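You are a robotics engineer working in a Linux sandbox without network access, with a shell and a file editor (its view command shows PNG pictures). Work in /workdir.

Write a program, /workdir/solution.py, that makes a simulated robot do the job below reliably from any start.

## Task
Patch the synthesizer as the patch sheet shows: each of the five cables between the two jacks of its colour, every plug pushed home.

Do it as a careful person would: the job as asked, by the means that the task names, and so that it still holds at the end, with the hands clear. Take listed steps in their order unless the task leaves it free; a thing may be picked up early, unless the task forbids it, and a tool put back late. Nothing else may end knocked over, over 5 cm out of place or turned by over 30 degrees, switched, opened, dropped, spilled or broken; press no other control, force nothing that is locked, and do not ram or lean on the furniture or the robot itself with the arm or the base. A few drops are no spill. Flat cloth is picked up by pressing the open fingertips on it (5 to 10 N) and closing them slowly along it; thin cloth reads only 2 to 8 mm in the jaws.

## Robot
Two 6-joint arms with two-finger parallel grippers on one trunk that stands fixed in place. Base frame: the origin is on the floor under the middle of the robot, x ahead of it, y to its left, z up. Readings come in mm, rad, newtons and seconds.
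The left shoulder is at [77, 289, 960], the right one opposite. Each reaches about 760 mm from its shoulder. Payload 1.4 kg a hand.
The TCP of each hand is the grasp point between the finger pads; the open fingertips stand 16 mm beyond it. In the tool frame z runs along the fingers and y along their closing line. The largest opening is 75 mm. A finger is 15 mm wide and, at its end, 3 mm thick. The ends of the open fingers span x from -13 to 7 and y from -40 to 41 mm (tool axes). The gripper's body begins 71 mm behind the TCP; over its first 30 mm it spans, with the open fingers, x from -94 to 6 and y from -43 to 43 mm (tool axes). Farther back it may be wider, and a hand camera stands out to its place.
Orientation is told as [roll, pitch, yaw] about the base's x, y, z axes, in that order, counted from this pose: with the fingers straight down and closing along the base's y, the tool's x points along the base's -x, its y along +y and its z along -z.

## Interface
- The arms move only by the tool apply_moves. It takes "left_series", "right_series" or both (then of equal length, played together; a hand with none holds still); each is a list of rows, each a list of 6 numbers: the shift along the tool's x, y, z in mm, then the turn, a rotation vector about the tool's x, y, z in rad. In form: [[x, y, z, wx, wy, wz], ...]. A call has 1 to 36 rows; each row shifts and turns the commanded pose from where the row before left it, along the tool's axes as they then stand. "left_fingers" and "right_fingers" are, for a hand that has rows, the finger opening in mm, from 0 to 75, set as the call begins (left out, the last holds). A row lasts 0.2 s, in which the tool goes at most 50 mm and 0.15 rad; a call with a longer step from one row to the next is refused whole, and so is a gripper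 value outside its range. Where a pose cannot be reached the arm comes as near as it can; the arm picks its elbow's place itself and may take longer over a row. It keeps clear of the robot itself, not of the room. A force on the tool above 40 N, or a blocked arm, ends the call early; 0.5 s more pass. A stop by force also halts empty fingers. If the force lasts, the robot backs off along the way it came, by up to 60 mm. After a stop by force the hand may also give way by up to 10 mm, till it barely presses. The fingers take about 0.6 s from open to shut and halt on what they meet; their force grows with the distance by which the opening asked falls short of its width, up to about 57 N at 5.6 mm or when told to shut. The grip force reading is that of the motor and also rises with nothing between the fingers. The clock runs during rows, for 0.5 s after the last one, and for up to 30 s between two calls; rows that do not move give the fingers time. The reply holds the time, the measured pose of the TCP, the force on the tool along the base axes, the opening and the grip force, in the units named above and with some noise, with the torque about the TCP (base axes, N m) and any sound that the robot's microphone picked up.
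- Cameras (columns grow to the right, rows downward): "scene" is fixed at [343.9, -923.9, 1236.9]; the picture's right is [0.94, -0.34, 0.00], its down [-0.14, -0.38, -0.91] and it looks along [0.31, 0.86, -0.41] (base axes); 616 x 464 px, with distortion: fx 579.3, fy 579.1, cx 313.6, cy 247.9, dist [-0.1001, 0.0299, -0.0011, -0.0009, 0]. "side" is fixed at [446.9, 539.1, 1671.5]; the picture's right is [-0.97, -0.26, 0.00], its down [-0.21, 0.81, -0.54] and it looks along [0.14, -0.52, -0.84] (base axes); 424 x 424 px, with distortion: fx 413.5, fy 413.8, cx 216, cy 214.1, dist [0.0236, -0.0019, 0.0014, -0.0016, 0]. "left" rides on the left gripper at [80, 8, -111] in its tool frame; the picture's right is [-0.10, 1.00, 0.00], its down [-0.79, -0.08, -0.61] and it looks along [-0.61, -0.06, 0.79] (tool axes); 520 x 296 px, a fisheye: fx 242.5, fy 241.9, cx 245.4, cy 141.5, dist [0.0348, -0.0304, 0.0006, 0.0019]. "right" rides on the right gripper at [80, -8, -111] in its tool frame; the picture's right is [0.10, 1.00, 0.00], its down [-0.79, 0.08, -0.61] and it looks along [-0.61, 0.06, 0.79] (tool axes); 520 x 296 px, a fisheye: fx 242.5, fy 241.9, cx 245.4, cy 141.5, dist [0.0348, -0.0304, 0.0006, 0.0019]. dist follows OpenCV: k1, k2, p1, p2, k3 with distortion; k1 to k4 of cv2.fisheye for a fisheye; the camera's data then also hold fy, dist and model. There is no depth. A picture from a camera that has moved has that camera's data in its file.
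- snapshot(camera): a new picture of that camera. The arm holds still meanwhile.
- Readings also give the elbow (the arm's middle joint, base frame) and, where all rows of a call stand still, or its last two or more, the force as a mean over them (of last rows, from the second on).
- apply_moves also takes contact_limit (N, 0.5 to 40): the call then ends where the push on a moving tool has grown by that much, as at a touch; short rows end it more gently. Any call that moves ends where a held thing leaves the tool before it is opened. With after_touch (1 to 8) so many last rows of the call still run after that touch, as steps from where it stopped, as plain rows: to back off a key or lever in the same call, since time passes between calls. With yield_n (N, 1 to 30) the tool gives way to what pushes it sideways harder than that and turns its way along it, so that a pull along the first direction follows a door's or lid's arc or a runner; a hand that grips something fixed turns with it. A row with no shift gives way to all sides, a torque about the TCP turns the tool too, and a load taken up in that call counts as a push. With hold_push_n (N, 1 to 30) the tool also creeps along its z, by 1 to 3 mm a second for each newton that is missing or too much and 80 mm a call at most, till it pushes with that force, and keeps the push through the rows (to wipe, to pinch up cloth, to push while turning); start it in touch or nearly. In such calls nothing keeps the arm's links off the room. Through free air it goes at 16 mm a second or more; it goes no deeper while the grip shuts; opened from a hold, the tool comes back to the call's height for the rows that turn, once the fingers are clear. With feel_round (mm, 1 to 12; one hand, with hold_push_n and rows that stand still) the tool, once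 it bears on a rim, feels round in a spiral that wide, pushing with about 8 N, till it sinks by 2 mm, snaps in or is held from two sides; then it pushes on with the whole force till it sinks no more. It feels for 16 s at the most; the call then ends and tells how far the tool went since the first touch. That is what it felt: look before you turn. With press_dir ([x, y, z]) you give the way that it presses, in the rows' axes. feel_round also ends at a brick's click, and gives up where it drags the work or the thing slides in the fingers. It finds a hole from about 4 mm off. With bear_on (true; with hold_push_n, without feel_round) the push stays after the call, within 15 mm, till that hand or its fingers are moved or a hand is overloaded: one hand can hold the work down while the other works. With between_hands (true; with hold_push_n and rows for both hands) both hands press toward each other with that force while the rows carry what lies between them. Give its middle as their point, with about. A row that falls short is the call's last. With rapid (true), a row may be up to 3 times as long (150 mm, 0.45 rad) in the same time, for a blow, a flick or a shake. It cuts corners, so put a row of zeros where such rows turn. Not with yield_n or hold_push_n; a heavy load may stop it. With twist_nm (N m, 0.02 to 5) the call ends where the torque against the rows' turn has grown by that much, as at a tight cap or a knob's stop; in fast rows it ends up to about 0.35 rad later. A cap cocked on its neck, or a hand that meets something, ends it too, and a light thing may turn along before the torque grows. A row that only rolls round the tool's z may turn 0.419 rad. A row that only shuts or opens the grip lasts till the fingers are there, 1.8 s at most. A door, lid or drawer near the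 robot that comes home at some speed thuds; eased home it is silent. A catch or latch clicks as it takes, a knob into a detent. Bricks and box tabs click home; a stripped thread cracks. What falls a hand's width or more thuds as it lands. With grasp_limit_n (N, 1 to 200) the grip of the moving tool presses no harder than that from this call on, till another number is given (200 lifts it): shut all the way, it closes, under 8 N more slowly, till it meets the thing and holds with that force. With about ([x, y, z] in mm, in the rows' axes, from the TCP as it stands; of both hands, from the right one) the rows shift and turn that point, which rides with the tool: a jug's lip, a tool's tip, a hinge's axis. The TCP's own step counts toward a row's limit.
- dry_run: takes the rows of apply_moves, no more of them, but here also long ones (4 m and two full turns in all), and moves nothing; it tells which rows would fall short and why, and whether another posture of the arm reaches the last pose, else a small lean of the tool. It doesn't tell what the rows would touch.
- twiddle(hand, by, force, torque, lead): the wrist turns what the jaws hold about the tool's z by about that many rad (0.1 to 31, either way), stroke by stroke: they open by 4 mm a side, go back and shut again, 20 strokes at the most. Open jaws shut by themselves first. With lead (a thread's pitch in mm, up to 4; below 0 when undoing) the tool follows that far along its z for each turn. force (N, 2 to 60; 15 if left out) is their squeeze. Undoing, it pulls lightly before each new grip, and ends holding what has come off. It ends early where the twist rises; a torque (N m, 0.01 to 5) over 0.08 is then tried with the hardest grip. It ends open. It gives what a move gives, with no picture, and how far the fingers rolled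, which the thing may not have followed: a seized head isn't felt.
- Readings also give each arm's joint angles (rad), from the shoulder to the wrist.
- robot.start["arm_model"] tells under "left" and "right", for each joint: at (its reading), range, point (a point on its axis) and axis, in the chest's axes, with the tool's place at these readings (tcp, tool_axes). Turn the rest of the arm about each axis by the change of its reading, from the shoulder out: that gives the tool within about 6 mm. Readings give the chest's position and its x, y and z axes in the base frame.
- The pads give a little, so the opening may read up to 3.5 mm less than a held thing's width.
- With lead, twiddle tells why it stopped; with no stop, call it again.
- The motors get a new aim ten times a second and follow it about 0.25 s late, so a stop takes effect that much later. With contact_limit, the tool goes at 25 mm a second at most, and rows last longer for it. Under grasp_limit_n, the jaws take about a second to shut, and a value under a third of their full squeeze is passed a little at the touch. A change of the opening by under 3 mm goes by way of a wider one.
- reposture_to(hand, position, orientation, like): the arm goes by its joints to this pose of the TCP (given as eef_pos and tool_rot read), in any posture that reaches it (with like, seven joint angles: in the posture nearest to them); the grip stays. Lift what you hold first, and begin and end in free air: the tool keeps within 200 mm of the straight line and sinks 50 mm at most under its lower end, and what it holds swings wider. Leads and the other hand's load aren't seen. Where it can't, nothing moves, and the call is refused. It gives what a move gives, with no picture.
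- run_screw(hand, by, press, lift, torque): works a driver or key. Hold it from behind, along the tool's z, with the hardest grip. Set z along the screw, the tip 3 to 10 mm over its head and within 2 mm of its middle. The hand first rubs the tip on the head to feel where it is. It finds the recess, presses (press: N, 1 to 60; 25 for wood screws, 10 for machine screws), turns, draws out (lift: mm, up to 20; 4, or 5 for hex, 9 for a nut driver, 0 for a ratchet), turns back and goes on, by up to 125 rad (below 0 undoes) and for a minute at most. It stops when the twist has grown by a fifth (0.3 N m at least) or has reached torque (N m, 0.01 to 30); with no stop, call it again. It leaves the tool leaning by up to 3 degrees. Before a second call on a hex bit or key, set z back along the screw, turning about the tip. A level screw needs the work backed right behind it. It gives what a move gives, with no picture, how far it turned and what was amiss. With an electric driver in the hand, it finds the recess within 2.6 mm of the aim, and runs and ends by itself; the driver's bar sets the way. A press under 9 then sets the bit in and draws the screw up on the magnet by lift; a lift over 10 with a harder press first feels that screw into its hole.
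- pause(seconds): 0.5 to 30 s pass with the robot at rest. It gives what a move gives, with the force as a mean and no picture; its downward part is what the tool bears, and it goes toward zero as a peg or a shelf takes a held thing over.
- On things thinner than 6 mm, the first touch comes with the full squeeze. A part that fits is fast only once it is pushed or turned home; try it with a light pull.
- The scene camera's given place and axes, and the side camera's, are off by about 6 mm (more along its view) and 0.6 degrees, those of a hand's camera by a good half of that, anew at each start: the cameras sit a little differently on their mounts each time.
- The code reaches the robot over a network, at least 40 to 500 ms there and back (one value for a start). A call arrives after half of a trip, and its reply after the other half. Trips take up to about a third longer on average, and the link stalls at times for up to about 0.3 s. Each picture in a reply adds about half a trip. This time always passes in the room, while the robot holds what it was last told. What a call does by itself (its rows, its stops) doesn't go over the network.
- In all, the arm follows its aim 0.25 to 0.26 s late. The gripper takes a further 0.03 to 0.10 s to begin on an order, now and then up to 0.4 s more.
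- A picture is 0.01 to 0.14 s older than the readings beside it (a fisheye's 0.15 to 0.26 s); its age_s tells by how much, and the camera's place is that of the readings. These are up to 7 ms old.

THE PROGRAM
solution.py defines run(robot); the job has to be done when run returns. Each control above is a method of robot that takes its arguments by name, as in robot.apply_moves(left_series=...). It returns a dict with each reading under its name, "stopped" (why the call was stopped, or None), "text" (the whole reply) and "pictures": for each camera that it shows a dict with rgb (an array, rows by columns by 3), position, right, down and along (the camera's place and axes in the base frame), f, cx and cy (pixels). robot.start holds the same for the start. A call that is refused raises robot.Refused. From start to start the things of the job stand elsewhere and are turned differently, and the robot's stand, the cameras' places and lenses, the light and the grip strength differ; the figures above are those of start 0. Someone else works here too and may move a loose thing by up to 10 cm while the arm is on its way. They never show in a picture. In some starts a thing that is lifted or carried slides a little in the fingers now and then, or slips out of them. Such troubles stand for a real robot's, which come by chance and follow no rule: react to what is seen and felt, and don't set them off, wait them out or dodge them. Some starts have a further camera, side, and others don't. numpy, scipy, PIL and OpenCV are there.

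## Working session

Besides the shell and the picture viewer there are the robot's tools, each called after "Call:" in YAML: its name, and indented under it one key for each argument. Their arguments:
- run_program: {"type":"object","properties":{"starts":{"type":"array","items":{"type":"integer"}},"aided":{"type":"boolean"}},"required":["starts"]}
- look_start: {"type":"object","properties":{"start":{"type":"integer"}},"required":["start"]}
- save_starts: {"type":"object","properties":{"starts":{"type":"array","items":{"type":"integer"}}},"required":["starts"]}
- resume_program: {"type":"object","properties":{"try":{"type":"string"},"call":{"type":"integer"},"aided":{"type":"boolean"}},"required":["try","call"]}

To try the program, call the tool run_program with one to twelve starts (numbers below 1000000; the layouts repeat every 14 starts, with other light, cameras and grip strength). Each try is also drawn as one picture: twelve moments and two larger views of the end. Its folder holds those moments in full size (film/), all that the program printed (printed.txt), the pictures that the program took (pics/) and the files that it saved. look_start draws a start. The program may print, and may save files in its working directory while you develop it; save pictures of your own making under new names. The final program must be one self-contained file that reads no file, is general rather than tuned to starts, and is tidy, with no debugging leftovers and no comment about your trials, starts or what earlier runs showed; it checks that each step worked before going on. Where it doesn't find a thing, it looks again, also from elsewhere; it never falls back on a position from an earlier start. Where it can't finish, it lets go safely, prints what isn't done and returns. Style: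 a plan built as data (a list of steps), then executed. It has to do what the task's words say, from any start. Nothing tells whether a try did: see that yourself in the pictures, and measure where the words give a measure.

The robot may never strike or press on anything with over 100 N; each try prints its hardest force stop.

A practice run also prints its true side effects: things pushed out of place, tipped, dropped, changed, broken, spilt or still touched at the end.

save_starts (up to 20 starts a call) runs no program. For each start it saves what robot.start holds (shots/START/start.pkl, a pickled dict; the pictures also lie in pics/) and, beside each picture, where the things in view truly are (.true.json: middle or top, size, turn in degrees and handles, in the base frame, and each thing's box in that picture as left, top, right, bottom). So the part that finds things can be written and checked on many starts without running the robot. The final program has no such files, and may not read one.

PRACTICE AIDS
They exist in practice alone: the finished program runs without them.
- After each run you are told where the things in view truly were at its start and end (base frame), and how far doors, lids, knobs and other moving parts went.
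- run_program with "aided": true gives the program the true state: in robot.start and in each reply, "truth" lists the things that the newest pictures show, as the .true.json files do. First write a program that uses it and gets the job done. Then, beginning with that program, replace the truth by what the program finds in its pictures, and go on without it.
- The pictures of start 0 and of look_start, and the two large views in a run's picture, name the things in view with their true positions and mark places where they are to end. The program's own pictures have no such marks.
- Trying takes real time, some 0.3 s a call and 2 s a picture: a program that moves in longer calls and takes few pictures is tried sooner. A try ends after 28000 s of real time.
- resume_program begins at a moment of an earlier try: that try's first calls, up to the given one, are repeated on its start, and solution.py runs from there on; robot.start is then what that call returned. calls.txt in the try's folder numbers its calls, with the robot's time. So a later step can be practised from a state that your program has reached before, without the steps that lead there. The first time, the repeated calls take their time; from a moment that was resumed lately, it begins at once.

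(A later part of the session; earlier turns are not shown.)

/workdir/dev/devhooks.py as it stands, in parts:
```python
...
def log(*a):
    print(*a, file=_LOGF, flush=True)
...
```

Call:
run_program:
  starts: [0,2,6,8,10,11,12,101]
  aided: true

```text
start 0: the program ran to its end; ended at 1274 s after 1023 calls; force stops 0; side effects: none; picture: runs/015_start0/film.png
truly, at the start (base frame, mm): red patch cable middle [582.0, 330.0, 746.0]; red patch plug middle [473.0, 352.0, 750.0], turned -90.0 degrees; red patch plug middle [473.0, 308.0, 750.0], turned -90.0 degrees; yellow patch cable middle [582.0, 235.0, 746.0]; yellow patch plug middle [473.0, 257.0, 750.0], turned -90.0 degrees; yellow patch plug middle [473.0, 213.0, 750.0], turned -90.0 degrees; green patch cable middle [582.0, -245.0, 746.0]; green patch plug middle [473.0, -223.0, 750.0], turned -90.0 degrees; green patch plug middle [473.0, -267.0, 750.0], turned -90.0 degrees; blue patch cable middle [582.0, -340.0, 746.0]; blue patch plug middle [473.0, -318.0, 750.0], turned -90.0 degrees; blue patch plug middle [473.0, -362.0, 750.0], turned -90.0 degrees; purple patch cable middle [713.0, 24.0, 746.0]; purple patch plug middle [691.0, -85.0, 750.0], turned 0.0 degrees; purple patch plug middle [735.0, -85.0, 750.0], turned 0.0 degrees; desk synthesizer middle [528.0, -5.0, 777.0], turned -90.0 degrees
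truly, at the end (base frame, mm): red patch cable middle [516.0, 63.0, 904.0]; red patch plug middle [480.0, 19.0, 806.0], turned -134.0 degrees; red patch plug middle [526.0, 66.0, 806.0], turned -84.0 degrees; yellow patch cable middle [568.0, 133.0, 825.0]; yellow patch plug middle [481.0, 115.0, 806.0], turned -106.0 degrees; yellow patch plug middle [527.0, 115.0, 806.0], turned 156.0 degrees; green patch cable middle [431.0, -275.0, 773.0]; green patch plug middle [516.0, -283.0, 750.0], turned -34.0 degrees; green patch plug middle [477.0, -279.0, 750.0], turned 105.0 degrees; blue patch cable middle [585.0, -119.0, 786.0]; blue patch plug middle [479.0, -77.0, 806.0], turned -65.0 degrees; blue patch plug middle [607.0, -271.0, 750.0], turned -3.0 degrees; purple patch cable middle [526.0, -99.0, 850.0]; purple patch plug middle [479.0, -125.0, 806.0], turned -66.0 degrees; purple patch plug middle [642.0, -75.0, 760.0], turned -159.0 degrees
a blue plug into OUT jack 4: the plug does not stand in its jack
a blue plug into OUT jack 4: the plug sits too badly in the hand to reach its jack
a purple plug into OUT jack 3: no hand gets at the purple plug
a purple plug into OUT jack 3: no hand gets at the purple plug
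a yellow plug into OUT jack 1: the plug has slipped

start 2: the program ran to its end; ended at 1329 s after 923 calls; force stops 1, the hardest at 58 N; side effects: none; picture: runs/015_start2/film.png
truly, at the start (base frame, mm): red patch cable middle [579.0, 285.0, 746.0]; red patch plug middle [470.0, 307.0, 750.0], turned -90.0 degrees; red patch plug middle [470.0, 263.0, 750.0], turned -90.0 degrees; yellow patch cable middle [579.0, 190.0, 746.0]; yellow patch plug middle [470.0, 212.0, 750.0], turned -90.0 degrees; yellow patch plug middle [470.0, 168.0, 750.0], turned -90.0 degrees; green patch cable middle [579.0, -290.0, 746.0]; green patch plug middle [470.0, -268.0, 750.0], turned -90.0 degrees; green patch plug middle [470.0, -312.0, 750.0], turned -90.0 degrees; blue patch cable middle [579.0, -385.0, 746.0]; blue patch plug middle [470.0, -363.0, 750.0], turned -90.0 degrees; blue patch plug middle [470.0, -407.0, 750.0], turned -90.0 degrees; purple patch cable middle [710.0, -21.0, 746.0]; purple patch plug middle [688.0, -130.0, 750.0], turned 0.0 degrees; purple patch plug middle [732.0, -130.0, 750.0], turned 0.0 degrees; desk synthesizer middle [525.0, -50.0, 777.0], turned -90.0 degrees
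truly, at the end (base frame, mm): red patch cable middle [493.0, 15.0, 908.0]; red patch plug middle [460.0, -23.0, 806.0], turned -95.0 degrees; red patch plug middle [510.0, 20.0, 807.0], turned -91.0 degrees; yellow patch cable middle [534.0, 117.0, 865.0]; yellow patch plug middle [469.0, 72.0, 806.0], turned -137.0 degrees; yellow patch plug middle [514.0, 68.0, 806.0], turned -86.0 degrees; green patch cable middle [409.0, -453.0, 743.0]; green patch plug middle [453.0, -382.0, 752.0], turned 101.0 degrees; green patch plug middle [412.0, -390.0, 743.0], turned -62.0 degrees; blue patch cable middle [491.0, -181.0, 820.0]; blue patch plug middle [451.0, -119.0, 806.0], turned -137.0 degrees; blue patch plug middle [470.0, -299.0, 756.0], turned 144.0 degrees; purple patch cable middle [516.0, -111.0, 874.0]; purple patch plug middle [447.0, -167.0, 806.0], turned -94.0 degrees; purple patch plug middle [506.0, -28.0, 806.0], turned 8.0 degrees
a blue plug into OUT jack 4: the plug has slipped
a blue plug into OUT jack 4: the plug's body is not in the jaws (they read 0.0 mm)
a blue plug into IN jack 5: the right arm was stopped: stopped in row 7 (right hand): the force on the tool passed its limit at 58 N (the readings are from after the stop); the commanded pose is now the measured one
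a yellow plug into IN jack 1: the plug does not go home
a yellow plug into IN jack 1: the plug does not go home

start 6: the program ran to its end; ended at 1412 s after 982 calls; force stops 0; side effects: none; picture: runs/015_start6/film.png
truly, at the start (base frame, mm): red patch cable middle [578.0, 249.0, 746.0]; red patch plug middle [469.0, 269.0, 750.0], turned -89.0 degrees; red patch plug middle [470.0, 225.0, 750.0], turned -89.0 degrees; yellow patch cable middle [580.0, 154.0, 746.0]; yellow patch plug middle [470.0, 174.0, 750.0], turned -89.0 degrees; yellow patch plug middle [471.0, 130.0, 750.0], turned -89.0 degrees; green patch cable middle [589.0, -325.0, 746.0]; green patch plug middle [479.0, -306.0, 750.0], turned -89.0 degrees; green patch plug middle [480.0, -350.0, 750.0], turned -89.0 degrees; blue patch cable middle [590.0, -421.0, 746.0]; blue patch plug middle [481.0, -401.0, 750.0], turned -89.0 degrees; blue patch plug middle [482.0, -445.0, 750.0], turned -89.0 degrees; purple patch cable middle [715.0, -55.0, 746.0]; purple patch plug middle [695.0, -164.0, 750.0], turned 1.0 degrees; purple patch plug middle [739.0, -163.0, 750.0], turned 1.0 degrees; desk synthesizer middle [530.0, -87.0, 777.0], turned -89.0 degrees
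truly, at the end (base frame, mm): red patch cable middle [538.0, 5.0, 855.0]; red patch plug middle [482.0, -63.0, 806.0], turned 103.0 degrees; red patch plug middle [527.0, -15.0, 806.0], turned -95.0 degrees; yellow patch cable middle [571.0, 81.0, 821.0]; yellow patch plug middle [526.0, 33.0, 806.0], turned -66.0 degrees; yellow patch plug middle [466.0, 114.0, 756.0], turned -76.0 degrees; green patch cable middle [558.0, -96.0, 848.0]; green patch plug middle [530.0, -159.0, 806.0], turned -87.0 degrees; green patch plug middle [483.0, -112.0, 806.0], turned -33.0 degrees; blue patch cable middle [540.0, -268.0, 796.0]; blue patch plug middle [484.0, -160.0, 806.0], turned -96.0 degrees; blue patch plug middle [501.0, -424.0, 750.0], turned -20.0 degrees; purple patch cable middle [492.0, -143.0, 896.0]; purple patch plug middle [528.0, -63.0, 807.0], turned 117.0 degrees; purple patch plug middle [485.0, -208.0, 806.0], turned -86.0 degrees
a blue plug into OUT jack 4: the plug sits too badly in the hand to reach its jack
a blue plug into OUT jack 4: the plug's body is not in the jaws (they read 0.0 mm)
a purple plug into IN jack 6: the plug sits too badly in the hand to reach its jack
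a purple plug into OUT jack 3: the plug's body is not in the jaws (they read 0.0 mm)
a yellow plug into OUT jack 1: the plug does not go home
a yellow plug into OUT jack 1: the plug does not go home
a yellow plug into IN jack 1: the plug's body is not in the jaws (they read 0.0 mm)
a yellow plug into IN jack 1: the plug's body is not in the jaws (they read 0.0 mm)

start 8: the program ran to its end; ended at 1763 s after 1021 calls; force stops 0; side effects: none; picture: runs/015_start8/film.png
truly, at the start (base frame, mm): red patch cable middle [737.0, 301.0, 746.0]; red patch plug middle [675.0, 393.0, 750.0], turned -134.0 degrees; red patch plug middle [644.0, 361.0, 750.0], turned -134.0 degrees; yellow patch cable middle [671.0, 233.0, 746.0]; yellow patch plug middle [608.0, 325.0, 750.0], turned -134.0 degrees; yellow patch plug middle [578.0, 293.0, 750.0], turned -134.0 degrees; green patch cable middle [337.0, -111.0, 746.0]; green patch plug middle [274.0, -20.0, 750.0], turned -134.0 degrees; green patch plug middle [244.0, -51.0, 750.0], turned -134.0 degrees; blue patch cable middle [271.0, -179.0, 746.0]; blue patch plug middle [208.0, -88.0, 750.0], turned -134.0 degrees; blue patch plug middle [177.0, -119.0, 750.0], turned -134.0 degrees; purple patch cable middle [618.0, -10.0, 746.0]; purple patch plug middle [527.0, -72.0, 750.0], turned -44.0 degrees; purple patch plug middle [558.0, -103.0, 750.0], turned -44.0 degrees; desk synthesizer middle [465.0, 99.0, 777.0], turned -134.0 degrees
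truly, at the end (base frame, mm): red patch cable middle [520.0, 130.0, 877.0]; red patch plug middle [445.0, 146.0, 806.0], turned 25.0 degrees; red patch plug middle [486.0, 128.0, 802.0], turned 113.0 degrees; yellow patch cable middle [435.0, 91.0, 837.0]; yellow patch plug middle [511.0, 216.0, 806.0], turned -125.0 degrees; yellow patch plug middle [299.0, -11.0, 771.0], turned -85.0 degrees; green patch cable middle [378.0, 12.0, 828.0]; green patch plug middle [413.0, 44.0, 807.0], turned -170.0 degrees; green patch plug middle [412.0, 110.0, 807.0], turned -86.0 degrees; blue patch cable middle [418.0, -26.0, 798.0]; blue patch plug middle [310.0, -90.0, 750.0], turned 89.0 degrees; blue patch plug middle [380.0, 75.0, 806.0], turned -133.0 degrees; purple patch cable middle [426.0, 125.0, 829.0]; purple patch plug middle [347.0, 41.0, 806.0], turned -104.0 degrees; purple patch plug middle [479.0, 114.0, 806.0], turned -67.0 degrees; orange band t-shirt middle [441.0, -472.0, 771.0], its own corners (two of the hem, then the upper outer ends) [[496.0, -528.0, 737.0], [438.0, -484.0, 737.0], [473.0, -373.0, 736.0], [421.0, -569.0, 736.0]], the middle of its top edge [392.0, -404.0, 740.0], 19% lying open
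a blue plug into OUT jack 4: something holds the left arm back
a blue plug into OUT jack 4: the plug's body is not in the jaws (they read 0.0 mm)
a yellow plug into OUT jack 1: the fingertips missed the cable
a yellow plug into OUT jack 1: the plug's body is not in the jaws (they read 0.0 mm)
a red plug into OUT jack 2: the right arm was stopped: stopped in row 7 (right hand): the held thing left the tool; the commanded pose is now the measured one
a red plug into OUT jack 2: the plug's body is not in the jaws (they read 0.0 mm)
a red plug into IN jack 3: the right arm was stopped: out of reach

start 10: the program ran to its end; ended at 1261 s after 671 calls; force stops 0; side effects: none; picture: runs/015_start10/film.png
truly, at the start (base frame, mm): red patch cable middle [562.0, 393.0, 746.0]; red patch plug middle [452.0, 409.0, 750.0], turned -87.0 degrees; red patch plug middle [455.0, 365.0, 750.0], turned -87.0 degrees; yellow patch cable middle [568.0, 299.0, 746.0]; yellow patch plug middle [458.0, 314.0, 750.0], turned -87.0 degrees; yellow patch plug middle [460.0, 270.0, 750.0], turned -87.0 degrees; green patch cable middle [595.0, -180.0, 746.0]; green patch plug middle [485.0, -165.0, 750.0], turned -87.0 degrees; green patch plug middle [488.0, -209.0, 750.0], turned -87.0 degrees; blue patch cable middle [600.0, -275.0, 746.0]; blue patch plug middle [491.0, -260.0, 750.0], turned -87.0 degrees; blue patch plug middle [493.0, -304.0, 750.0], turned -87.0 degrees; purple patch cable middle [711.0, 95.0, 746.0]; purple patch plug middle [695.0, -14.0, 750.0], turned 3.0 degrees; purple patch plug middle [739.0, -12.0, 750.0], turned 3.0 degrees; desk synthesizer middle [528.0, 56.0, 777.0], turned -87.0 degrees
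truly, at the end (base frame, mm): red patch cable middle [511.0, 115.0, 908.0]; red patch plug middle [478.0, 77.0, 806.0], turned -88.0 degrees; red patch plug middle [521.0, 128.0, 806.0], turned -86.0 degrees; yellow patch cable middle [540.0, 222.0, 851.0]; yellow patch plug middle [473.0, 173.0, 806.0], turned -135.0 degrees; yellow patch plug middle [518.0, 176.0, 806.0], turned -92.0 degrees; green patch cable middle [560.0, 38.0, 815.0]; green patch plug middle [529.0, -16.0, 807.0], turned -75.0 degrees; green patch plug middle [481.0, 29.0, 807.0], turned -51.0 degrees; blue patch cable middle [600.0, -74.0, 767.0]; blue patch plug middle [543.0, 46.0, 804.0], turned -116.0 degrees; blue patch plug middle [493.0, -192.0, 750.0], turned -52.0 degrees; purple patch cable middle [476.0, 87.0, 831.0]; purple patch plug middle [439.0, 251.0, 764.0], turned -67.0 degrees; purple patch plug middle [486.0, -66.0, 806.0], turned -71.0 degrees
a purple plug into OUT jack 3: the fingertips missed the cable
a purple plug into OUT jack 3: the fingertips missed the cable
a blue plug into OUT jack 4: the plug has slipped
a blue plug into OUT jack 4: the plug's body is not in the jaws (they read 0.0 mm)
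a blue plug into IN jack 5: the plug is no longer where it was seen
a blue plug into IN jack 5: the plug's body is not in the jaws (they read 2.0 mm)

start 11: the program ran to its end; ended at 1230 s after 791 calls; force stops 0; side effects: none; picture: runs/015_start11/film.png
truly, at the start (base frame, mm): red patch cable middle [579.0, 185.0, 746.0]; red patch plug middle [470.0, 207.0, 750.0], turned -90.0 degrees; red patch plug middle [470.0, 163.0, 750.0], turned -90.0 degrees; yellow patch cable middle [579.0, 90.0, 746.0]; yellow patch plug middle [470.0, 112.0, 750.0], turned -90.0 degrees; yellow patch plug middle [470.0, 68.0, 750.0], turned -90.0 degrees; green patch cable middle [579.0, -390.0, 746.0]; green patch plug middle [470.0, -368.0, 750.0], turned -90.0 degrees; green patch plug middle [470.0, -412.0, 750.0], turned -90.0 degrees; blue patch cable middle [579.0, -485.0, 746.0]; blue patch plug middle [470.0, -463.0, 750.0], turned -90.0 degrees; blue patch plug middle [470.0, -507.0, 750.0], turned -90.0 degrees; purple patch cable middle [710.0, -121.0, 746.0]; purple patch plug middle [688.0, -230.0, 750.0], turned 0.0 degrees; purple patch plug middle [732.0, -230.0, 750.0], turned 0.0 degrees; desk synthesizer middle [525.0, -150.0, 777.0], turned -90.0 degrees
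truly, at the end (base frame, mm): red patch cable middle [511.0, -95.0, 909.0]; red patch plug middle [477.0, -126.0, 806.0], turned -105.0 degrees; red patch plug middle [523.0, -78.0, 806.0], turned -93.0 degrees; yellow patch cable middle [540.0, 20.0, 856.0]; yellow patch plug middle [477.0, -30.0, 806.0], turned -133.0 degrees; yellow patch plug middle [523.0, -30.0, 807.0], turned -89.0 degrees; green patch cable middle [545.0, -159.0, 826.0]; green patch plug middle [523.0, -222.0, 806.0], turned -100.0 degrees; green patch plug middle [477.0, -174.0, 806.0], turned -32.0 degrees; blue patch cable middle [553.0, -235.0, 859.0]; blue patch plug middle [523.0, -174.0, 807.0], turned -148.0 degrees; blue patch plug middle [477.0, -222.0, 807.0], turned -102.0 degrees; purple patch cable middle [518.0, -388.0, 795.0]; purple patch plug middle [477.0, -270.0, 807.0], turned -106.0 degrees; purple patch plug middle [477.0, -555.0, 743.0], turned -5.0 degrees; desk synthesizer middle [525.0, -150.0, 777.0], turned -90.0 degrees
a purple plug into OUT jack 3: no hand gets at the purple plug
a purple plug into OUT jack 3: no hand gets at the purple plug
a yellow plug into IN jack 1: the plug's body is not in the jaws (they read 0.0 mm)

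start 12: the program ran to its end; ended at 1430 s after 841 calls; force stops 1, the hardest at 44 N; side effects: none; picture: runs/015_start12/film.png
truly, at the start (base frame, mm): red patch cable middle [269.0, 182.0, 746.0]; red patch plug middle [176.0, 121.0, 750.0], turned -45.0 degrees; red patch plug middle [207.0, 90.0, 750.0], turned -45.0 degrees; yellow patch cable middle [336.0, 115.0, 746.0]; yellow patch plug middle [244.0, 54.0, 750.0], turned -45.0 degrees; yellow patch plug middle [275.0, 23.0, 750.0], turned -45.0 degrees; green patch cable middle [675.0, -224.0, 746.0]; green patch plug middle [583.0, -286.0, 750.0], turned -45.0 degrees; green patch plug middle [614.0, -317.0, 750.0], turned -45.0 degrees; blue patch cable middle [742.0, -291.0, 746.0]; blue patch plug middle [650.0, -353.0, 750.0], turned -45.0 degrees; blue patch plug middle [681.0, -384.0, 750.0], turned -45.0 degrees; purple patch cable middle [578.0, 59.0, 746.0]; purple patch plug middle [639.0, -34.0, 750.0], turned 45.0 degrees; purple patch plug middle [671.0, -3.0, 750.0], turned 45.0 degrees; desk synthesizer middle [468.0, -93.0, 777.0], turned -45.0 degrees
truly, at the end (base frame, mm): red patch cable middle [420.0, -297.0, 835.0]; red patch plug middle [462.0, -269.0, 806.0], turned 39.0 degrees; red patch plug middle [401.0, -243.0, 808.0], turned 84.0 degrees; yellow patch cable middle [411.0, -334.0, 849.0]; yellow patch plug middle [372.0, -302.0, 807.0], turned 4.0 degrees; yellow patch plug middle [356.0, -260.0, 808.0], turned -4.0 degrees; green patch cable middle [469.0, -311.0, 807.0]; green patch plug middle [507.0, -253.0, 806.0], turned -125.0 degrees; green patch plug middle [357.0, -324.0, 810.0], turned 48.0 degrees; blue patch cable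 middle [524.0, -297.0, 796.0]; blue patch plug middle [491.0, -210.0, 806.0], turned 29.0 degrees; blue patch plug middle [540.0, -279.0, 783.0], turned 93.0 degrees; purple patch cable middle [508.0, -168.0, 872.0]; purple patch plug middle [446.0, -226.0, 806.0], turned 3.0 degrees; purple patch plug middle [597.0, -220.0, 807.0], turned 63.0 degrees; teal band t-shirt middle [448.0, 478.0, 771.0], its own corners (two of the hem, then the upper outer ends) [[391.0, 423.0, 737.0], [435.0, 481.0, 737.0], [546.0, 447.0, 736.0], [350.0, 499.0, 736.0]], the middle of its top edge [515.0, 528.0, 740.0], 19% lying open
a green plug into OUT jack 5: the right arm cannot reach its way
a green plug into OUT jack 5: the plug's body is not in the jaws (they read 3.2 mm)
a green plug into IN jack 4: the plug's body is not in the jaws (they read 2.8 mm)
a blue plug into IN jack 5: something holds the right arm back
a blue plug into IN jack 5: the right arm was stopped: stopped in row 6 (right hand): the force on the tool passed its limit at 44 N (the readings are from after the stop); the commanded pose is now the measured one

start 101: the program ran to its end; ended at 1649 s after 1026 calls; force stops 0; side effects: none; picture: runs/015_start101/film.png
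truly, at the start (base frame, mm): red patch cable middle [578.0, 291.0, 746.0]; red patch plug middle [469.0, 314.0, 750.0], turned -90.0 degrees; red patch plug middle [469.0, 270.0, 750.0], turned -90.0 degrees; yellow patch cable middle [578.0, 196.0, 746.0]; yellow patch plug middle [469.0, 219.0, 750.0], turned -90.0 degrees; yellow patch plug middle [469.0, 175.0, 750.0], turned -90.0 degrees; green patch cable middle [575.0, -283.0, 746.0]; green patch plug middle [466.0, -261.0, 750.0], turned -90.0 degrees; green patch plug middle [466.0, -305.0, 750.0], turned -90.0 degrees; blue patch cable middle [574.0, -379.0, 746.0]; blue patch plug middle [466.0, -356.0, 750.0], turned -90.0 degrees; blue patch plug middle [466.0, -400.0, 750.0], turned -90.0 degrees; purple patch cable middle [708.0, -16.0, 746.0]; purple patch plug middle [685.0, -125.0, 750.0], turned 0.0 degrees; purple patch plug middle [729.0, -125.0, 750.0], turned 0.0 degrees; desk synthesizer middle [522.0, -44.0, 777.0], turned -90.0 degrees
truly, at the end (base frame, mm): red patch cable middle [520.0, 49.0, 873.0]; red patch plug middle [474.0, -21.0, 806.0], turned 175.0 degrees; red patch plug middle [521.0, 26.0, 806.0], turned -75.0 degrees; yellow patch cable middle [548.0, 135.0, 823.0]; yellow patch plug middle [523.0, 74.0, 807.0], turned 33.0 degrees; yellow patch plug middle [473.0, 75.0, 803.0], turned -57.0 degrees; green patch cable middle [550.0, -68.0, 822.0]; green patch plug middle [516.0, -118.0, 807.0], turned -101.0 degrees; green patch plug middle [472.0, -69.0, 806.0], turned -57.0 degrees; blue patch cable middle [489.0, -236.0, 788.0]; blue patch plug middle [470.0, -117.0, 806.0], turned -151.0 degrees; blue patch plug middle [431.0, -390.0, 750.0], turned -19.0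 degrees; purple patch cable middle [708.0, -16.0, 746.0]; purple patch plug middle [687.0, -124.0, 750.0], turned 2.0 degrees; purple patch plug middle [729.0, -125.0, 750.0], turned 0.0 degrees
a blue plug into OUT jack 4: the pin does not find the jack
a blue plug into OUT jack 4: the pin does not find the jack
a purple plug into IN jack 6: the plug's body is not in the jaws (they read 0.0 mm)
a purple plug into IN jack 6: no hand gets at the purple plug
a purple plug into OUT jack 3: the plug's body is not in the jaws (they read 0.0 mm)
a purple plug into OUT jack 3: the right arm was stopped: stopped in row 7 (right hand): the arm was blocked; the commanded pose is now the measured one
a yellow plug into OUT jack 1: the plug has slipped
a yellow plug into IN jack 1: the plug has slipped
a yellow plug into IN jack 1: the plug is no longer where it was seen
```

```bash
cd /workdir/dev; cat > brief.py <<'E'
import sys,glob,re
run=glob.glob('/workdir/runs/'+sys.argv[1])[0];steps=sys.argv[2:]
on=not steps;t=0
for l in open(run+'/log.txt'):
    m=re.match(r'  (left|right) t=([\d.]+)',l)
    if m: t=m.group(2);continue
    m=re.match(r'\[pic (\d+)',l)
    if m: pic=m.group(1);continue
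    if l.startswith('CHECKPOINT'): on=not steps or l.split()[2] in steps
    if not on or l.startswith(('look','    ','   terms','push','mouth','sheet','errors','rms','search')): continue
    if not steps and not l.startswith(('===','TROUBLE','   TEXT','stage','pinch','lane','drag','regrip','PLAN','CHECK','DRIFT','cpu','Trace')): continue
    l=re.sub(r' +',' ',l).replace('np.','').replace("'",'').replace('[ ','[')
    print(f'{float(t):.0f}s p{pic}',l.rstrip()[:230])
E
python3 brief.py 015_start0
```

```text
106s p20 PLAN [a green plug into OUT jack 5, a green plug into IN jack 4, a blue plug into OUT jack 4, a blue plug into IN jack 5, a purple plug into IN jack 6, a purple plug into OUT jack 3, a yellow plug into OUT jack 1, a yellow plug in
106s p20 CHECKPOINT 74 0
106s p20 ========= a green plug into OUT jack 5
158s p28 regrip [-0. -0.1 0.8]
162s p28  TEXT [heard: snap]
170s p29 CHECKPOINT 131 1
170s p29 ========= a green plug into IN jack 4
220s p37  TEXT [heard: snap]
227s p38 CHECKPOINT 181 2
227s p38 ========= a blue plug into OUT jack 4
270s p45  TEXT [left hand would fall short: row 10 (row 10: the arm would meet the other arm; short by 19.0 mm and 0.105 rad; no clear posture reaches the last pose from here; it does with the tool turned by [-0.175, -0.14, -0.122] rad abo
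270s p45  TEXT [left hand would fall short: row 17, 18 (row 17: the arm would meet the other arm; short by 11.0 mm and 0.052 rad; no clear posture reaches the last pose from here; it does with the tool turned by [-0.175, -0.14, -0.122] rad
270s p45  TEXT [left hand would fall short: row 11, 12 (row 11: the arm would meet the other arm; short by 4.0 mm and 0.0 rad; no clear posture reaches the last pose from here; it does with the tool turned by [-0.175, -0.14, -0.122] rad ab
270s p45  TEXT [left hand would fall short: row 17, 18, 19, 20, 21 (row 17: the arm would meet the other arm; short by 6.0 mm and 0.035 rad; no clear posture reaches the last pose from here; it does with the tool turned by [-0.175, -0.14, 
270s p45  TEXT [left hand would fall short: row 12 (row 12: the arm would meet the other arm; short by 17.0 mm and 0.105 rad; no clear posture reaches the last pose from here; it does with the tool turned by [-0.175, -0.14, -0.122] rad abo
270s p45  TEXT [left hand would fall short: row 18, 19 (row 18: the arm would meet the other arm; short by 7.0 mm and 0.052 rad; no clear posture reaches the last pose from here; it does with the tool turned by [-0.175, -0.14, -0.122] rad 
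270s p45  TEXT [left hand would fall short: row 12 (row 12: the arm would meet the other arm; short by 18.0 mm and 0.0 rad; no clear posture reaches the last pose from here; it does with the tool turned by [-0.175, -0.14, -0.122] rad about
270s p45  TEXT [left hand would fall short: row 20 (row 20: the arm would meet the other arm; short by 17.0 mm and 0.0 rad; no clear posture reaches the last pose from here; it does with the tool turned by [-0.175, -0.14, -0.122] rad about
270s p45  TEXT [left hand would fall short: row 12 (row 12: the arm would meet the other arm; short by 16.0 mm and 0.07 rad; no clear posture reaches the last pose from here; it does with the tool turned by [-0.175, -0.14, -0.122] rad abou
270s p45  TEXT [left hand would fall short: row 19, 20 (row 19: the arm would meet the other arm; short by 7.0 mm and 0.035 rad; no clear posture reaches the last pose from here; it does with the tool turned by [-0.175, -0.14, -0.122] rad 
270s p45  TEXT [left hand would fall short: row 13 (row 13: the arm would meet the other arm; short by 27.0 mm and 0.0 rad; no clear posture reaches the last pose from here; it does with the tool turned by [-0.175, -0.14, -0.122] rad about
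270s p45  TEXT [left hand would fall short: row 17, 18, 19, 22, 23, 24 (row 17: the arm would meet the other arm; short by 14.0 mm and 0.052 rad; no clear posture reaches the last pose from here; it does with the tool turned by [-0.175, -0
270s p45  TEXT [left hand would fall short: row 13 (row 13: the arm would meet the other arm; short by 13.0 mm and 0.105 rad; no clear posture reaches the last pose from here; it does with the tool turned by [-0.175, -0.14, -0.122] rad abo
270s p45  TEXT [left hand would fall short: row 19, 20 (row 19: the arm would meet the other arm; short by 5.0 mm and 0.052 rad; no clear posture reaches the last pose from here; it does with the tool turned by [-0.175, -0.14, -0.122] rad 
270s p45  TEXT [left hand would fall short: row 13, 14 (row 13: the arm would meet the other arm; short by 4.0 mm and 0.0 rad; no clear posture reaches the last pose from here; it does with the tool turned by [-0.175, -0.14, -0.122] rad ab
270s p45  TEXT [left hand would fall short: row 19, 22, 23 (row 19: the arm would meet the other arm; short by 6.0 mm and 0.035 rad; no clear posture reaches the last pose from here; it does with the tool turned by [-0.175, -0.14, -0.122] 
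270s p45  TEXT [left hand would fall short: row 13, 14 (row 13: the arm would meet the other arm; short by 4.0 mm and 0.0 rad; no clear posture reaches the last pose from here; it does with the tool turned by [-0.175, -0.14, -0.122] rad ab
270s p45  TEXT [left hand would fall short: row 20, 21, 22, 23 (row 20: the arm would meet the other arm; short by 12.0 mm and 0.052 rad; no clear posture reaches the last pose from here; it does with the tool turned by [-0.175, -0.14, -0.
270s p45  TEXT [left hand would fall short: row 14 (row 14: the arm would meet the other arm; short by 16.0 mm and 0.0 rad; no clear posture reaches the last pose from here; it does with the tool turned by [-0.175, -0.14, -0.122] rad about
270s p45  TEXT [left hand would fall short: row 21 (row 21: the arm would meet the other arm; short by 16.0 mm and 0.0 rad; no clear posture reaches the last pose from here; it does with the tool turned by [-0.175, -0.14, -0.122] rad about
270s p45  TEXT [left hand would fall short: row 13 (row 13: the arm would meet the other arm; short by 17.0 mm and 0.0 rad; no clear posture reaches the last pose from here; it does with the tool turned by [-0.175, -0.14, -0.122] rad about
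270s p45  TEXT [left hand would fall short: row 21 (row 21: the arm would meet the other arm; short by 16.0 mm and 0.0 rad; no clear posture reaches the last pose from here; it does with the tool turned by [-0.175, -0.14, -0.122] rad about
270s p45  TEXT [left hand would fall short: row 14 (row 14: the arm would meet the other arm; short by 16.0 mm and 0.0 rad; no clear posture reaches the last pose from here; it does with the tool turned by [-0.175, -0.14, -0.122] rad about
270s p45  TEXT [left hand would fall short: row 22 (row 22: the arm would meet the other arm; short by 16.0 mm and 0.0 rad; no clear posture reaches the last pose from here; it does with the tool turned by [-0.175, -0.14, -0.122] rad about
270s p45  TEXT [left hand would fall short: row 13 (row 13: the arm would meet the other arm; short by 14.0 mm and 0.07 rad; no clear posture reaches the last pose from here; it does with the tool turned by [-0.175, -0.14, -0.122] rad abou
270s p45  TEXT [left hand would fall short: row 20, 21 (row 20: the arm would meet the other arm; short by 5.0 mm and 0.017 rad; no clear posture reaches the last pose from here; it does with the tool turned by [-0.175, -0.14, -0.122] rad 
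270s p45  TEXT [left hand would fall short: row 14 (row 14: the arm would meet the other arm; short by 30.0 mm and 0.0 rad; no clear posture reaches the last pose from here; it does with the tool turned by [-0.175, -0.14, -0.122] rad about
270s p45  TEXT [left hand would fall short: row 26 (row 26: the arm would meet the other arm; short by 32.0 mm and 0.0 rad; no clear posture reaches the last pose from here; it does with the tool turned by [-0.175, -0.14, -0.122] rad about
270s p45  TEXT [left hand would fall short: row 14 (row 14: the arm would meet the other arm; short by 12.0 mm and 0.087 rad; no clear posture reaches the last pose from here; it does with the tool turned by [-0.175, -0.14, -0.122] rad abo
270s p45  TEXT [left hand would fall short: row 20, 21 (row 20: the arm would meet the other arm; short by 5.0 mm and 0.035 rad; no clear posture reaches the last pose from here; it does with the tool turned by [-0.175, -0.14, -0.122] rad 
270s p45  TEXT [left hand would fall short: row 15 (row 15: the arm would meet the other arm; short by 25.0 mm and 0.0 rad; no clear posture reaches the last pose from here; it does with the tool turned by [-0.175, -0.14, -0.122] rad about
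270s p45  TEXT [left hand would fall short: row 25 (row 25: the arm would meet the other arm; short by 27.0 mm and 0.0 rad; no clear posture reaches the last pose from here; it does with the tool turned by [-0.175, -0.14, -0.122] rad about
270s p45  TEXT [left hand would fall short: row 15 (row 15: the arm would meet the other arm; short by 23.0 mm and 0.0 rad; no clear posture reaches the last pose from here; it does with the tool turned by [-0.175, -0.14, -0.122] rad about
270s p45  TEXT [left hand would fall short: row 22, 23 (row 22: the arm would meet the other arm; short by 4.0 mm and 0.0 rad; no clear posture reaches the last pose from here; it does with the tool turned by [-0.175, -0.14, -0.122] rad ab
270s p45  TEXT [left hand would fall short: row 15 (row 15: the arm would meet the other arm; short by 25.0 mm and 0.0 rad; no clear posture reaches the last pose from here; it does with the tool turned by [-0.175, -0.14, -0.122] rad about
270s p45  TEXT [left hand would fall short: row 26 (row 26: the arm would meet the other arm; short by 27.0 mm and 0.0 rad; no clear posture reaches the last pose from here; it does with the tool turned by [-0.175, -0.14, -0.122] rad about
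270s p45  TEXT [left hand would fall short: row 15 (row 15: the arm would meet the other arm; short by 17.0 mm and 0.0 rad; no clear posture reaches the last pose from here; it does with the tool turned by [-0.175, -0.14, -0.122] rad about
270s p45  TEXT [left hand would fall short: row 22 (row 22: the arm would meet the other arm; short by 16.0 mm and 0.0 rad; no clear posture reaches the last pose from here; it does with the tool turned by [-0.175, -0.14, -0.122] rad about
270s p45  TEXT [left hand would fall short: row 15 (row 15: the arm would meet the other arm; short by 23.0 mm and 0.0 rad; no clear posture reaches the last pose from here; it does with the tool turned by [-0.175, -0.14, -0.122] rad about
270s p45  TEXT [left hand would fall short: row 23, 24 (row 23: the arm would meet the other arm; short by 4.0 mm and 0.0 rad; no clear posture reaches the last pose from here; it does with the tool turned by [-0.175, -0.14, -0.122] rad ab
270s p45  TEXT [left hand would fall short: row 15 (row 15: the arm would meet the other arm; short by 17.0 mm and 0.0 rad; no clear posture reaches the last pose from here; it does with the tool turned by [-0.175, -0.14, -0.122] rad about
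270s p45  TEXT [left hand would fall short: row 22 (row 22: the arm would meet the other arm; short by 17.0 mm and 0.0 rad; no clear posture reaches the last pose from here; it does with the tool turned by [-0.175, -0.14, -0.122] rad about
270s p45  TEXT [left hand would fall short: row 15 (row 15: the arm would meet the other arm; short by 17.0 mm and 0.0 rad; no clear posture reaches the last pose from here; it does with the tool turned by [-0.175, -0.14, -0.122] rad about
270s p45  TEXT [left hand would fall short: row 23 (row 23: the arm would meet the other arm; short by 17.0 mm and 0.0 rad; no clear posture reaches the last pose from here; it does with the tool turned by [-0.175, -0.14, -0.122] rad about
270s p45  TEXT [left hand would fall short: row 15 (row 15: the arm would meet the other arm; short by 16.0 mm and 0.0 rad; no clear posture reaches the last pose from here; it does with the tool turned by [-0.175, -0.14, -0.122] rad about
270s p45  TEXT [left hand would fall short: row 23 (row 23: the arm would meet the other arm; short by 17.0 mm and 0.0 rad; no clear posture reaches the last pose from here; it does with the tool turned by [-0.175, -0.14, -0.122] rad about
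270s p45  TEXT [left hand would fall short: row 15 (row 15: the arm would meet the other arm; short by 16.0 mm and 0.0 rad; no clear posture reaches the last pose from here; it does with the tool turned by [-0.175, -0.14, -0.122] rad about
270s p45  TEXT [left hand would fall short: row 23 (row 23: the arm would meet the other arm; short by 17.0 mm and 0.0 rad; no clear posture reaches the last pose from here; it does with the tool turned by [-0.175, -0.14, -0.122] rad about
270s p45  TEXT [left hand would fall short: row 15 (row 15: the arm would meet the other arm; short by 13.0 mm and 0.052 rad; no clear posture reaches the last pose from here; it does with the tool turned by [-0.175, -0.14, -0.122] rad abo
270s p45  TEXT [left hand would fall short: row 23 (row 23: the arm would meet the other arm; short by 14.0 mm and 0.052 rad; no clear posture reaches the last pose from here; it does with the tool turned by [-0.175, -0.14, -0.122] rad abo
270s p45  TEXT [left hand would fall short: row 16 (row 16: the arm would meet the other arm; short by 30.0 mm and 0.0 rad; no clear posture reaches the last pose from here; it does with the tool turned by [-0.175, -0.14, -0.122] rad about
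270s p45  TEXT [left hand would fall short: row 27 (row 27: the arm would meet the other arm; short by 31.0 mm and 0.0 rad; no clear posture reaches the last pose from here; it does with the tool turned by [-0.175, -0.14, -0.122] rad about
270s p45  TEXT [left hand would fall short: row 16 (row 16: the arm would meet the other arm; short by 24.0 mm and 0.0 rad; no clear posture reaches the last pose from here; it does with the tool turned by [-0.175, -0.14, -0.122] rad about
270s p45  TEXT [left hand would fall short: row 23, 24 (row 23: the arm would meet the other arm; short by 4.0 mm and 0.0 rad; no clear posture reaches the last pose from here; it does with the tool turned by [-0.175, -0.14, -0.122] rad ab
270s p45  TEXT [left hand would fall short: row 16 (row 16: the arm would meet the other arm; short by 30.0 mm and 0.0 rad; no clear posture reaches the last pose from here; it does with the tool turned by [-0.175, -0.14, -0.122] rad about
270s p45  TEXT [left hand would fall short: row 28 (row 28: the arm would meet the other arm; short by 33.0 mm and 0.0 rad; no clear posture reaches the last pose from here; it does with the tool turned by [-0.175, -0.14, -0.122] rad about
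270s p45  TEXT [left hand would fall short: row 16 (row 16: the arm would meet the other arm; short by 16.0 mm and 0.0 rad; no clear posture reaches the last pose from here; it does with the tool turned by [-0.175, -0.14, -0.122] rad about
270s p45  TEXT [left hand would fall short: row 23 (row 23: the arm would meet the other arm; short by 17.0 mm and 0.0 rad; no clear posture reaches the last pose from here; it does with the tool turned by [-0.175, -0.14, -0.122] rad about
270s p45  TEXT [left hand would fall short: row 16 (row 16: the arm would meet the other arm; short by 26.0 mm and 0.0 rad; no clear posture reaches the last pose from here; it does with the tool turned by [-0.175, -0.14, -0.122] rad about
270s p45  TEXT [left hand would fall short: row 26 (row 26: the arm would meet the other arm; short by 27.0 mm and 0.0 rad; no clear posture reaches the last pose from here; it does with the tool turned by [-0.175, -0.14, -0.122] rad about
270s p45  TEXT [left hand would fall short: row 16 (row 16: the arm would meet the other arm; short by 26.0 mm and 0.0 rad; no clear posture reaches the last pose from here; it does with the tool turned by [-0.175, -0.14, -0.122] rad about
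< truncated lines 73-87 >
....017 rad; no clear posture reaches the last pose from here; it does with the tool turned by [-0.175, -0.14, -0.122] rad abo
270s p45  TEXT [left hand would fall short: row 17 (row 17: the arm would meet the other arm; short by 12.0 mm and 0.052 rad; no clear posture reaches the last pose from here; it does with the tool turned by [-0.175, -0.14, -0.122] rad abo
270s p45  TEXT [left hand would fall short: row 25 (row 25: the arm would meet the other arm; short by 15.0 mm and 0.052 rad; no clear posture reaches the last pose from here; it does with the tool turned by [-0.175, -0.14, -0.122] rad abo
270s p45  TEXT [left hand would fall short: row 17 (row 17: the arm would meet the other arm; short by 31.0 mm and 0.0 rad; no clear posture reaches the last pose from here; it does with the tool turned by [-0.175, -0.14, -0.122] rad about
270s p45  TEXT [left hand would fall short: row 28 (row 28: the arm would meet the other arm; short by 33.0 mm and 0.0 rad; no clear posture reaches the last pose from here; it does with the tool turned by [-0.175, -0.14, -0.122] rad about
270s p45  TEXT [left hand would fall short: row 17 (row 17: the arm would meet the other arm; short by 26.0 mm and 0.0 rad; no clear posture reaches the last pose from here; it does with the tool turned by [-0.175, -0.14, -0.122] rad about
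270s p45  TEXT [left hand would fall short: row 27 (row 27: the arm would meet the other arm; short by 28.0 mm and 0.0 rad; no clear posture reaches the last pose from here; it does with the tool turned by [-0.175, -0.14, -0.122] rad about
270s p45  TEXT [left hand would fall short: row 17 (row 17: the arm would meet the other arm; short by 31.0 mm and 0.0 rad; no clear posture reaches the last pose from here; it does with the tool turned by [-0.175, -0.14, -0.122] rad about
270s p45  TEXT [left hand would fall short: row 29 (row 29: the arm would meet the other arm; short by 33.0 mm and 0.0 rad; no clear posture reaches the last pose from here; it does with the tool turned by [-0.175, -0.14, -0.122] rad about
270s p45  TEXT [left hand would fall short: row 17 (row 17: the arm would meet the other arm; short by 17.0 mm and 0.0 rad; no clear posture reaches the last pose from here; it does with the tool turned by [-0.175, -0.14, -0.122] rad about
270s p45  TEXT [left hand would fall short: row 24 (row 24: the arm would meet the other arm; short by 17.0 mm and 0.0 rad; no clear posture reaches the last pose from here; it does with the tool turned by [-0.175, -0.14, -0.122] rad about
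270s p45  TEXT [left hand would fall short: row 18 (row 18: the arm would meet the other arm; short by 28.0 mm and 0.0 rad; no clear posture reaches the last pose from here; it does with the tool turned by [-0.175, -0.14, -0.122] rad about
270s p45  TEXT [left hand would fall short: row 29 (row 29: the arm would meet the other arm; short by 28.0 mm and 0.0 rad; no clear posture reaches the last pose from here; it does with the tool turned by [-0.175, -0.14, -0.122] rad about
270s p45  TEXT [left hand would fall short: row 18 (row 18: the arm would meet the other arm; short by 18.0 mm and 0.0 rad; no clear posture reaches the last pose from here; it does with the tool turned by [-0.175, -0.14, -0.122] rad about
270s p45  TEXT [left hand would fall short: row 25 (row 25: the arm would meet the other arm; short by 16.0 mm and 0.0 rad; no clear posture reaches the last pose from here; it does with the tool turned by [-0.175, -0.14, -0.122] rad about
270s p45  TEXT [left hand would fall short: row 18 (row 18: the arm would meet the other arm; short by 18.0 mm and 0.0 rad; no clear posture reaches the last pose from here; it does with the tool turned by [-0.175, -0.14, -0.122] rad about
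270s p45  TEXT [left hand would fall short: row 26 (row 26: the arm would meet the other arm; short by 16.0 mm and 0.0 rad; no clear posture reaches the last pose from here; it does with the tool turned by [-0.175, -0.14, -0.122] rad about
270s p45  TEXT [left hand would fall short: row 18 (row 18: the arm would meet the other arm; short by 17.0 mm and 0.0 rad; no clear posture reaches the last pose from here; it does with the tool turned by [-0.175, -0.14, -0.122] rad about
270s p45  TEXT [left hand would fall short: row 26 (row 26: the arm would meet the other arm; short by 15.0 mm and 0.0 rad; no clear posture reaches the last pose from here; it does with the tool turned by [-0.175, -0.14, -0.122] rad about
270s p45  TEXT [left hand would fall short: row 18 (row 18: the arm would meet the other arm; short by 32.0 mm and 0.0 rad; no clear posture reaches the last pose from here; it does with the tool turned by [-0.175, -0.14, -0.122] rad about
270s p45  TEXT [left hand would fall short: row 29 (row 29: the arm would meet the other arm; short by 33.0 mm and 0.0 rad; no clear posture reaches the last pose from here; it does with the tool turned by [-0.175, -0.14, -0.122] rad about
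270s p45  TEXT [left hand would fall short: row 19 (row 19: the arm would meet the other arm; short by 16.0 mm and 0.017 rad; no clear posture reaches the last pose from here; it does with the tool turned by [-0.175, -0.14, -0.122] rad abo
270s p45  TEXT [left hand would fall short: row 26 (row 26: the arm would meet the other arm; short by 14.0 mm and 0.017 rad; no clear posture reaches the last pose from here; it does with the tool turned by [-0.175, -0.14, -0.122] rad abo
270s p45  TEXT [left hand would fall short: row 18, 19 (row 18: the arm would meet the other arm; short by 5.0 mm and 0.0 rad; no clear posture reaches the last pose from here; it does with the tool turned by [-0.175, -0.14, -0.122] rad ab
270s p45  TEXT [left hand would fall short: row 27, 28 (row 27: the arm would meet the other arm; short by 6.0 mm and 0.0 rad; no clear posture reaches the last pose from here; it does with the tool turned by [-0.175, -0.14, -0.122] rad ab
270s p45  TEXT [left hand would fall short: row 19 (row 19: the arm would meet the other arm; short by 16.0 mm and 0.017 rad; no clear posture reaches the last pose from here; it does with the tool turned by [-0.175, -0.14, -0.122] rad abo
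270s p45  TEXT [left hand would fall short: row 27 (row 27: the arm would meet the other arm; short by 16.0 mm and 0.017 rad; no clear posture reaches the last pose from here; it does with the tool turned by [-0.175, -0.14, -0.122] rad abo
270s p45  TEXT [left hand would fall short: row 19 (row 19: the arm would meet the other arm; short by 17.0 mm and 0.0 rad; no clear posture reaches the last pose from here; it does with the tool turned by [-0.175, -0.14, -0.122] rad about
270s p45  TEXT [left hand would fall short: row 27 (row 27: the arm would meet the other arm; short by 16.0 mm and 0.0 rad; no clear posture reaches the last pose from here; it does with the tool turned by [-0.175, -0.14, -0.122] rad about
270s p45  TEXT [left hand would fall short: row 19 (row 19: the arm would meet the other arm; short by 32.0 mm and 0.0 rad; no clear posture reaches the last pose from here; it does with the tool turned by [-0.175, -0.14, -0.122] rad about
270s p45  TEXT [left hand would fall short: row 31 (row 31: the arm would meet the other arm; short by 32.0 mm and 0.0 rad; no clear posture reaches the last pose from here; it does with the tool turned by [-0.175, -0.14, -0.122] rad about
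270s p45  TEXT [left hand would fall short: row 19 (row 19: the arm would meet the other arm; short by 18.0 mm and 0.0 rad; no clear posture reaches the last pose from here; it does with the tool turned by [-0.175, -0.14, -0.122] rad about
270s p45  TEXT [left hand would fall short: row 26 (row 26: the arm would meet the other arm; short by 16.0 mm and 0.0 rad; no clear posture reaches the last pose from here; it does with the tool turned by [-0.175, -0.14, -0.122] rad about
270s p45  TEXT [left hand would fall short: row 20 (row 20: the arm would meet the other arm; short by 16.0 mm and 0.017 rad; no clear posture reaches the last pose from here; it does with the tool turned by [-0.175, -0.14, -0.122] rad abo
270s p45  TEXT [left hand would fall short: row 27 (row 27: the arm would meet the other arm; short by 15.0 mm and 0.017 rad; no clear posture reaches the last pose from here; it does with the tool turned by [-0.175, -0.14, -0.122] rad abo
270s p45  TEXT [left hand would fall short: row 20 (row 20: the arm would meet the other arm; short by 27.0 mm and 0.0 rad; no clear posture reaches the last pose from here; it does with the tool turned by [-0.175, -0.14, -0.122] rad about
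270s p45  TEXT [left hand would fall short: row 31 (row 31: the arm would meet the other arm; short by 27.0 mm and 0.0 rad; no clear posture reaches the last pose from here; it does with the tool turned by [-0.175, -0.14, -0.122] rad about
270s p45  TEXT [left hand would fall short: row 20 (row 20: the arm would meet the other arm; short by 16.0 mm and 0.017 rad; no clear posture reaches the last pose from here; it does with the tool turned by [-0.175, -0.14, -0.122] rad abo
270s p45  TEXT [left hand would fall short: row 28 (row 28: the arm would meet the other arm; short by 16.0 mm and 0.017 rad; no clear posture reaches the last pose from here; it does with the tool turned by [-0.175, -0.14, -0.122] rad abo
270s p45  TEXT [left hand would fall short: row 20 (row 20: the arm would meet the other arm; short by 18.0 mm and 0.0 rad; no clear posture reaches the last pose from here; it does with the tool turned by [-0.175, -0.14, -0.122] rad about
270s p45  TEXT [left hand would fall short: row 28 (row 28: the arm would meet the other arm; short by 18.0 mm and 0.0 rad; no clear posture reaches the last pose from here; it does with the tool turned by [-0.175, -0.14, -0.122] rad about
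270s p45  TEXT [left hand would fall short: row 20 (row 20: the arm would meet the other arm; short by 17.0 mm and 0.0 rad; no clear posture reaches the last pose from here; it does with the tool turned by [-0.175, -0.14, -0.122] rad about
270s p45  TEXT [left hand would fall short: row 28 (row 28: the arm would meet the other arm; short by 19.0 mm and 0.0 rad; no clear posture reaches the last pose from here; it does with the tool turned by [-0.175, -0.14, -0.122] rad about
270s p45  TEXT [left hand would fall short: row 21 (row 21: the arm would meet the other arm; short by 15.0 mm and 0.017 rad; no clear posture reaches the last pose from here; it does with the tool turned by [-0.175, -0.14, -0.122] rad abo
270s p45  TEXT [left hand would fall short: row 28 (row 28: the arm would meet the other arm; short by 16.0 mm and 0.017 rad; no clear posture reaches the last pose from here; it does with the tool turned by [-0.175, -0.14, -0.122] rad abo
270s p45  TEXT [left hand would fall short: row 21 (row 21: the arm would meet the other arm; short by 31.0 mm and 0.0 rad; no clear posture reaches the last pose from here; it does with the tool turned by [-0.175, -0.14, -0.122] rad about
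270s p45  TEXT [left hand would fall short: row 33 (row 33: the arm would meet the other arm; short by 33.0 mm and 0.0 rad; no clear posture reaches the last pose from here; it does with the tool turned by [-0.175, -0.14, -0.122] rad about
270s p45  TEXT [left hand would fall short: row 22 (row 22: the arm would meet the other arm; short by 16.0 mm and 0.017 rad; no clear posture reaches the last pose from here; it does with the tool turned by [-0.175, -0.14, -0.122] rad abo
270s p45  TEXT [left hand would fall short: row 30 (row 30: the arm would meet the other arm; short by 15.0 mm and 0.017 rad; no clear posture reaches the last pose from here; it does with the tool turned by [-0.175, -0.14, -0.122] rad abo
270s p45  TEXT [left hand would fall short: row 22 (row 22: the arm would meet the other arm; short by 16.0 mm and 0.0 rad; no clear posture reaches the last pose from here; it does with the tool turned by [-0.175, -0.14, -0.122] rad about
270s p45  TEXT [left hand would fall short: row 30 (row 30: the arm would meet the other arm; short by 16.0 mm and 0.0 rad; no clear posture reaches the last pose from here; it does with the tool turned by [-0.175, -0.14, -0.122] rad about
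270s p45  TEXT [left hand would fall short: row 24 (row 24: the arm would meet the other arm; short by 16.0 mm and 0.017 rad; no clear posture reaches the last pose from here; it does with the tool turned by [-0.175, -0.14, -0.122] rad abo
270s p45  TEXT [left hand would fall short: row 32 (row 32: the arm would meet the other arm; short by 16.0 mm and 0.017 rad; no clear posture reaches the last pose from here; it does with the tool turned by [-0.175, -0.14, -0.122] rad abo
303s p48 regrip [0.9 1. 0.8]
320s p48  TEXT [right hand would fall short: row 1, 2, 3, 4 (row 1: the arm would meet the other arm; short by 7.0 mm and 0.0 rad; no clear posture reaches the last pose from here; it does with the tool turned by [0.105, 0.017, 0.244] rad 
347s p52 TROUBLE the plug does not stand in its jack
352s p52 ========= a blue plug into OUT jack 4
404s p59 TROUBLE the plug sits too badly in the hand to reach its jack
409s p59 stage cost 8.1 at [-35. -250. -45.5] heading -0
409s p59  TEXT [heard: pop, pop]
432s p63 CHECKPOINT 449 3
432s p63 ========= a blue plug into IN jack 5
490s p73  TEXT [heard: snap]
498s p74 CHECKPOINT 510 4
498s p74 ========= a purple plug into IN jack 6
544s p80 stage cost 8.6 at [-55. -370. -45.5] heading 60
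661s p97  TEXT [heard: snap]
669s p98 CHECKPOINT 631 5
669s p98 ========= a purple plug into OUT jack 3
743s p108 TROUBLE no hand gets at the purple plug
752s p108 ========= a purple plug into OUT jack 3
775s p111 TROUBLE no hand gets at the purple plug
782s p111 CHECKPOINT 685 6
782s p111 ========= a yellow plug into OUT jack 1
833s p119 regrip [0.4 0.5 0.3]
833s p119 TROUBLE the plug has slipped
845s p119 ========= a yellow plug into OUT jack 1
911s p129  TEXT [heard: snap]
917s p129  TEXT [left hand would fall short: row 1, 2, 3, 4 (row 1: the arm would meet the other arm; short by 5.0 mm and 0.0 rad; no clear posture reaches the last pose from here; it does with the tool turned by [-0.122, 0.0, -0.227] rad a
1016s p135 CHECKPOINT 847 7
1016s p135 ========= a yellow plug into IN jack 1
1072s p143  TEXT [left hand would fall short: row 3 (row 3: the arm would meet the other arm; short by 1.0 mm and 0.105 rad; no clear posture reaches the last pose from here; it does with the tool turned by [-0.105, -0.035, -0.244] rad about
1081s p143 regrip [-0.6 0.1 -0. ]
1085s p143  TEXT [heard: snap]
1100s p145 CHECKPOINT 905 8
1100s p145 ========= a red plug into OUT jack 2
1176s p155 regrip [-0.2 -1. 0.3]
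1180s p155  TEXT [heard: snap]
1188s p156 CHECKPOINT 959 9
1188s p156 ========= a red plug into IN jack 3
1254s p164 regrip [-0.4 -0.2 -1.2]
1259s p164  TEXT [heard: snap]
1274s p165 cpu 176.128406409
```

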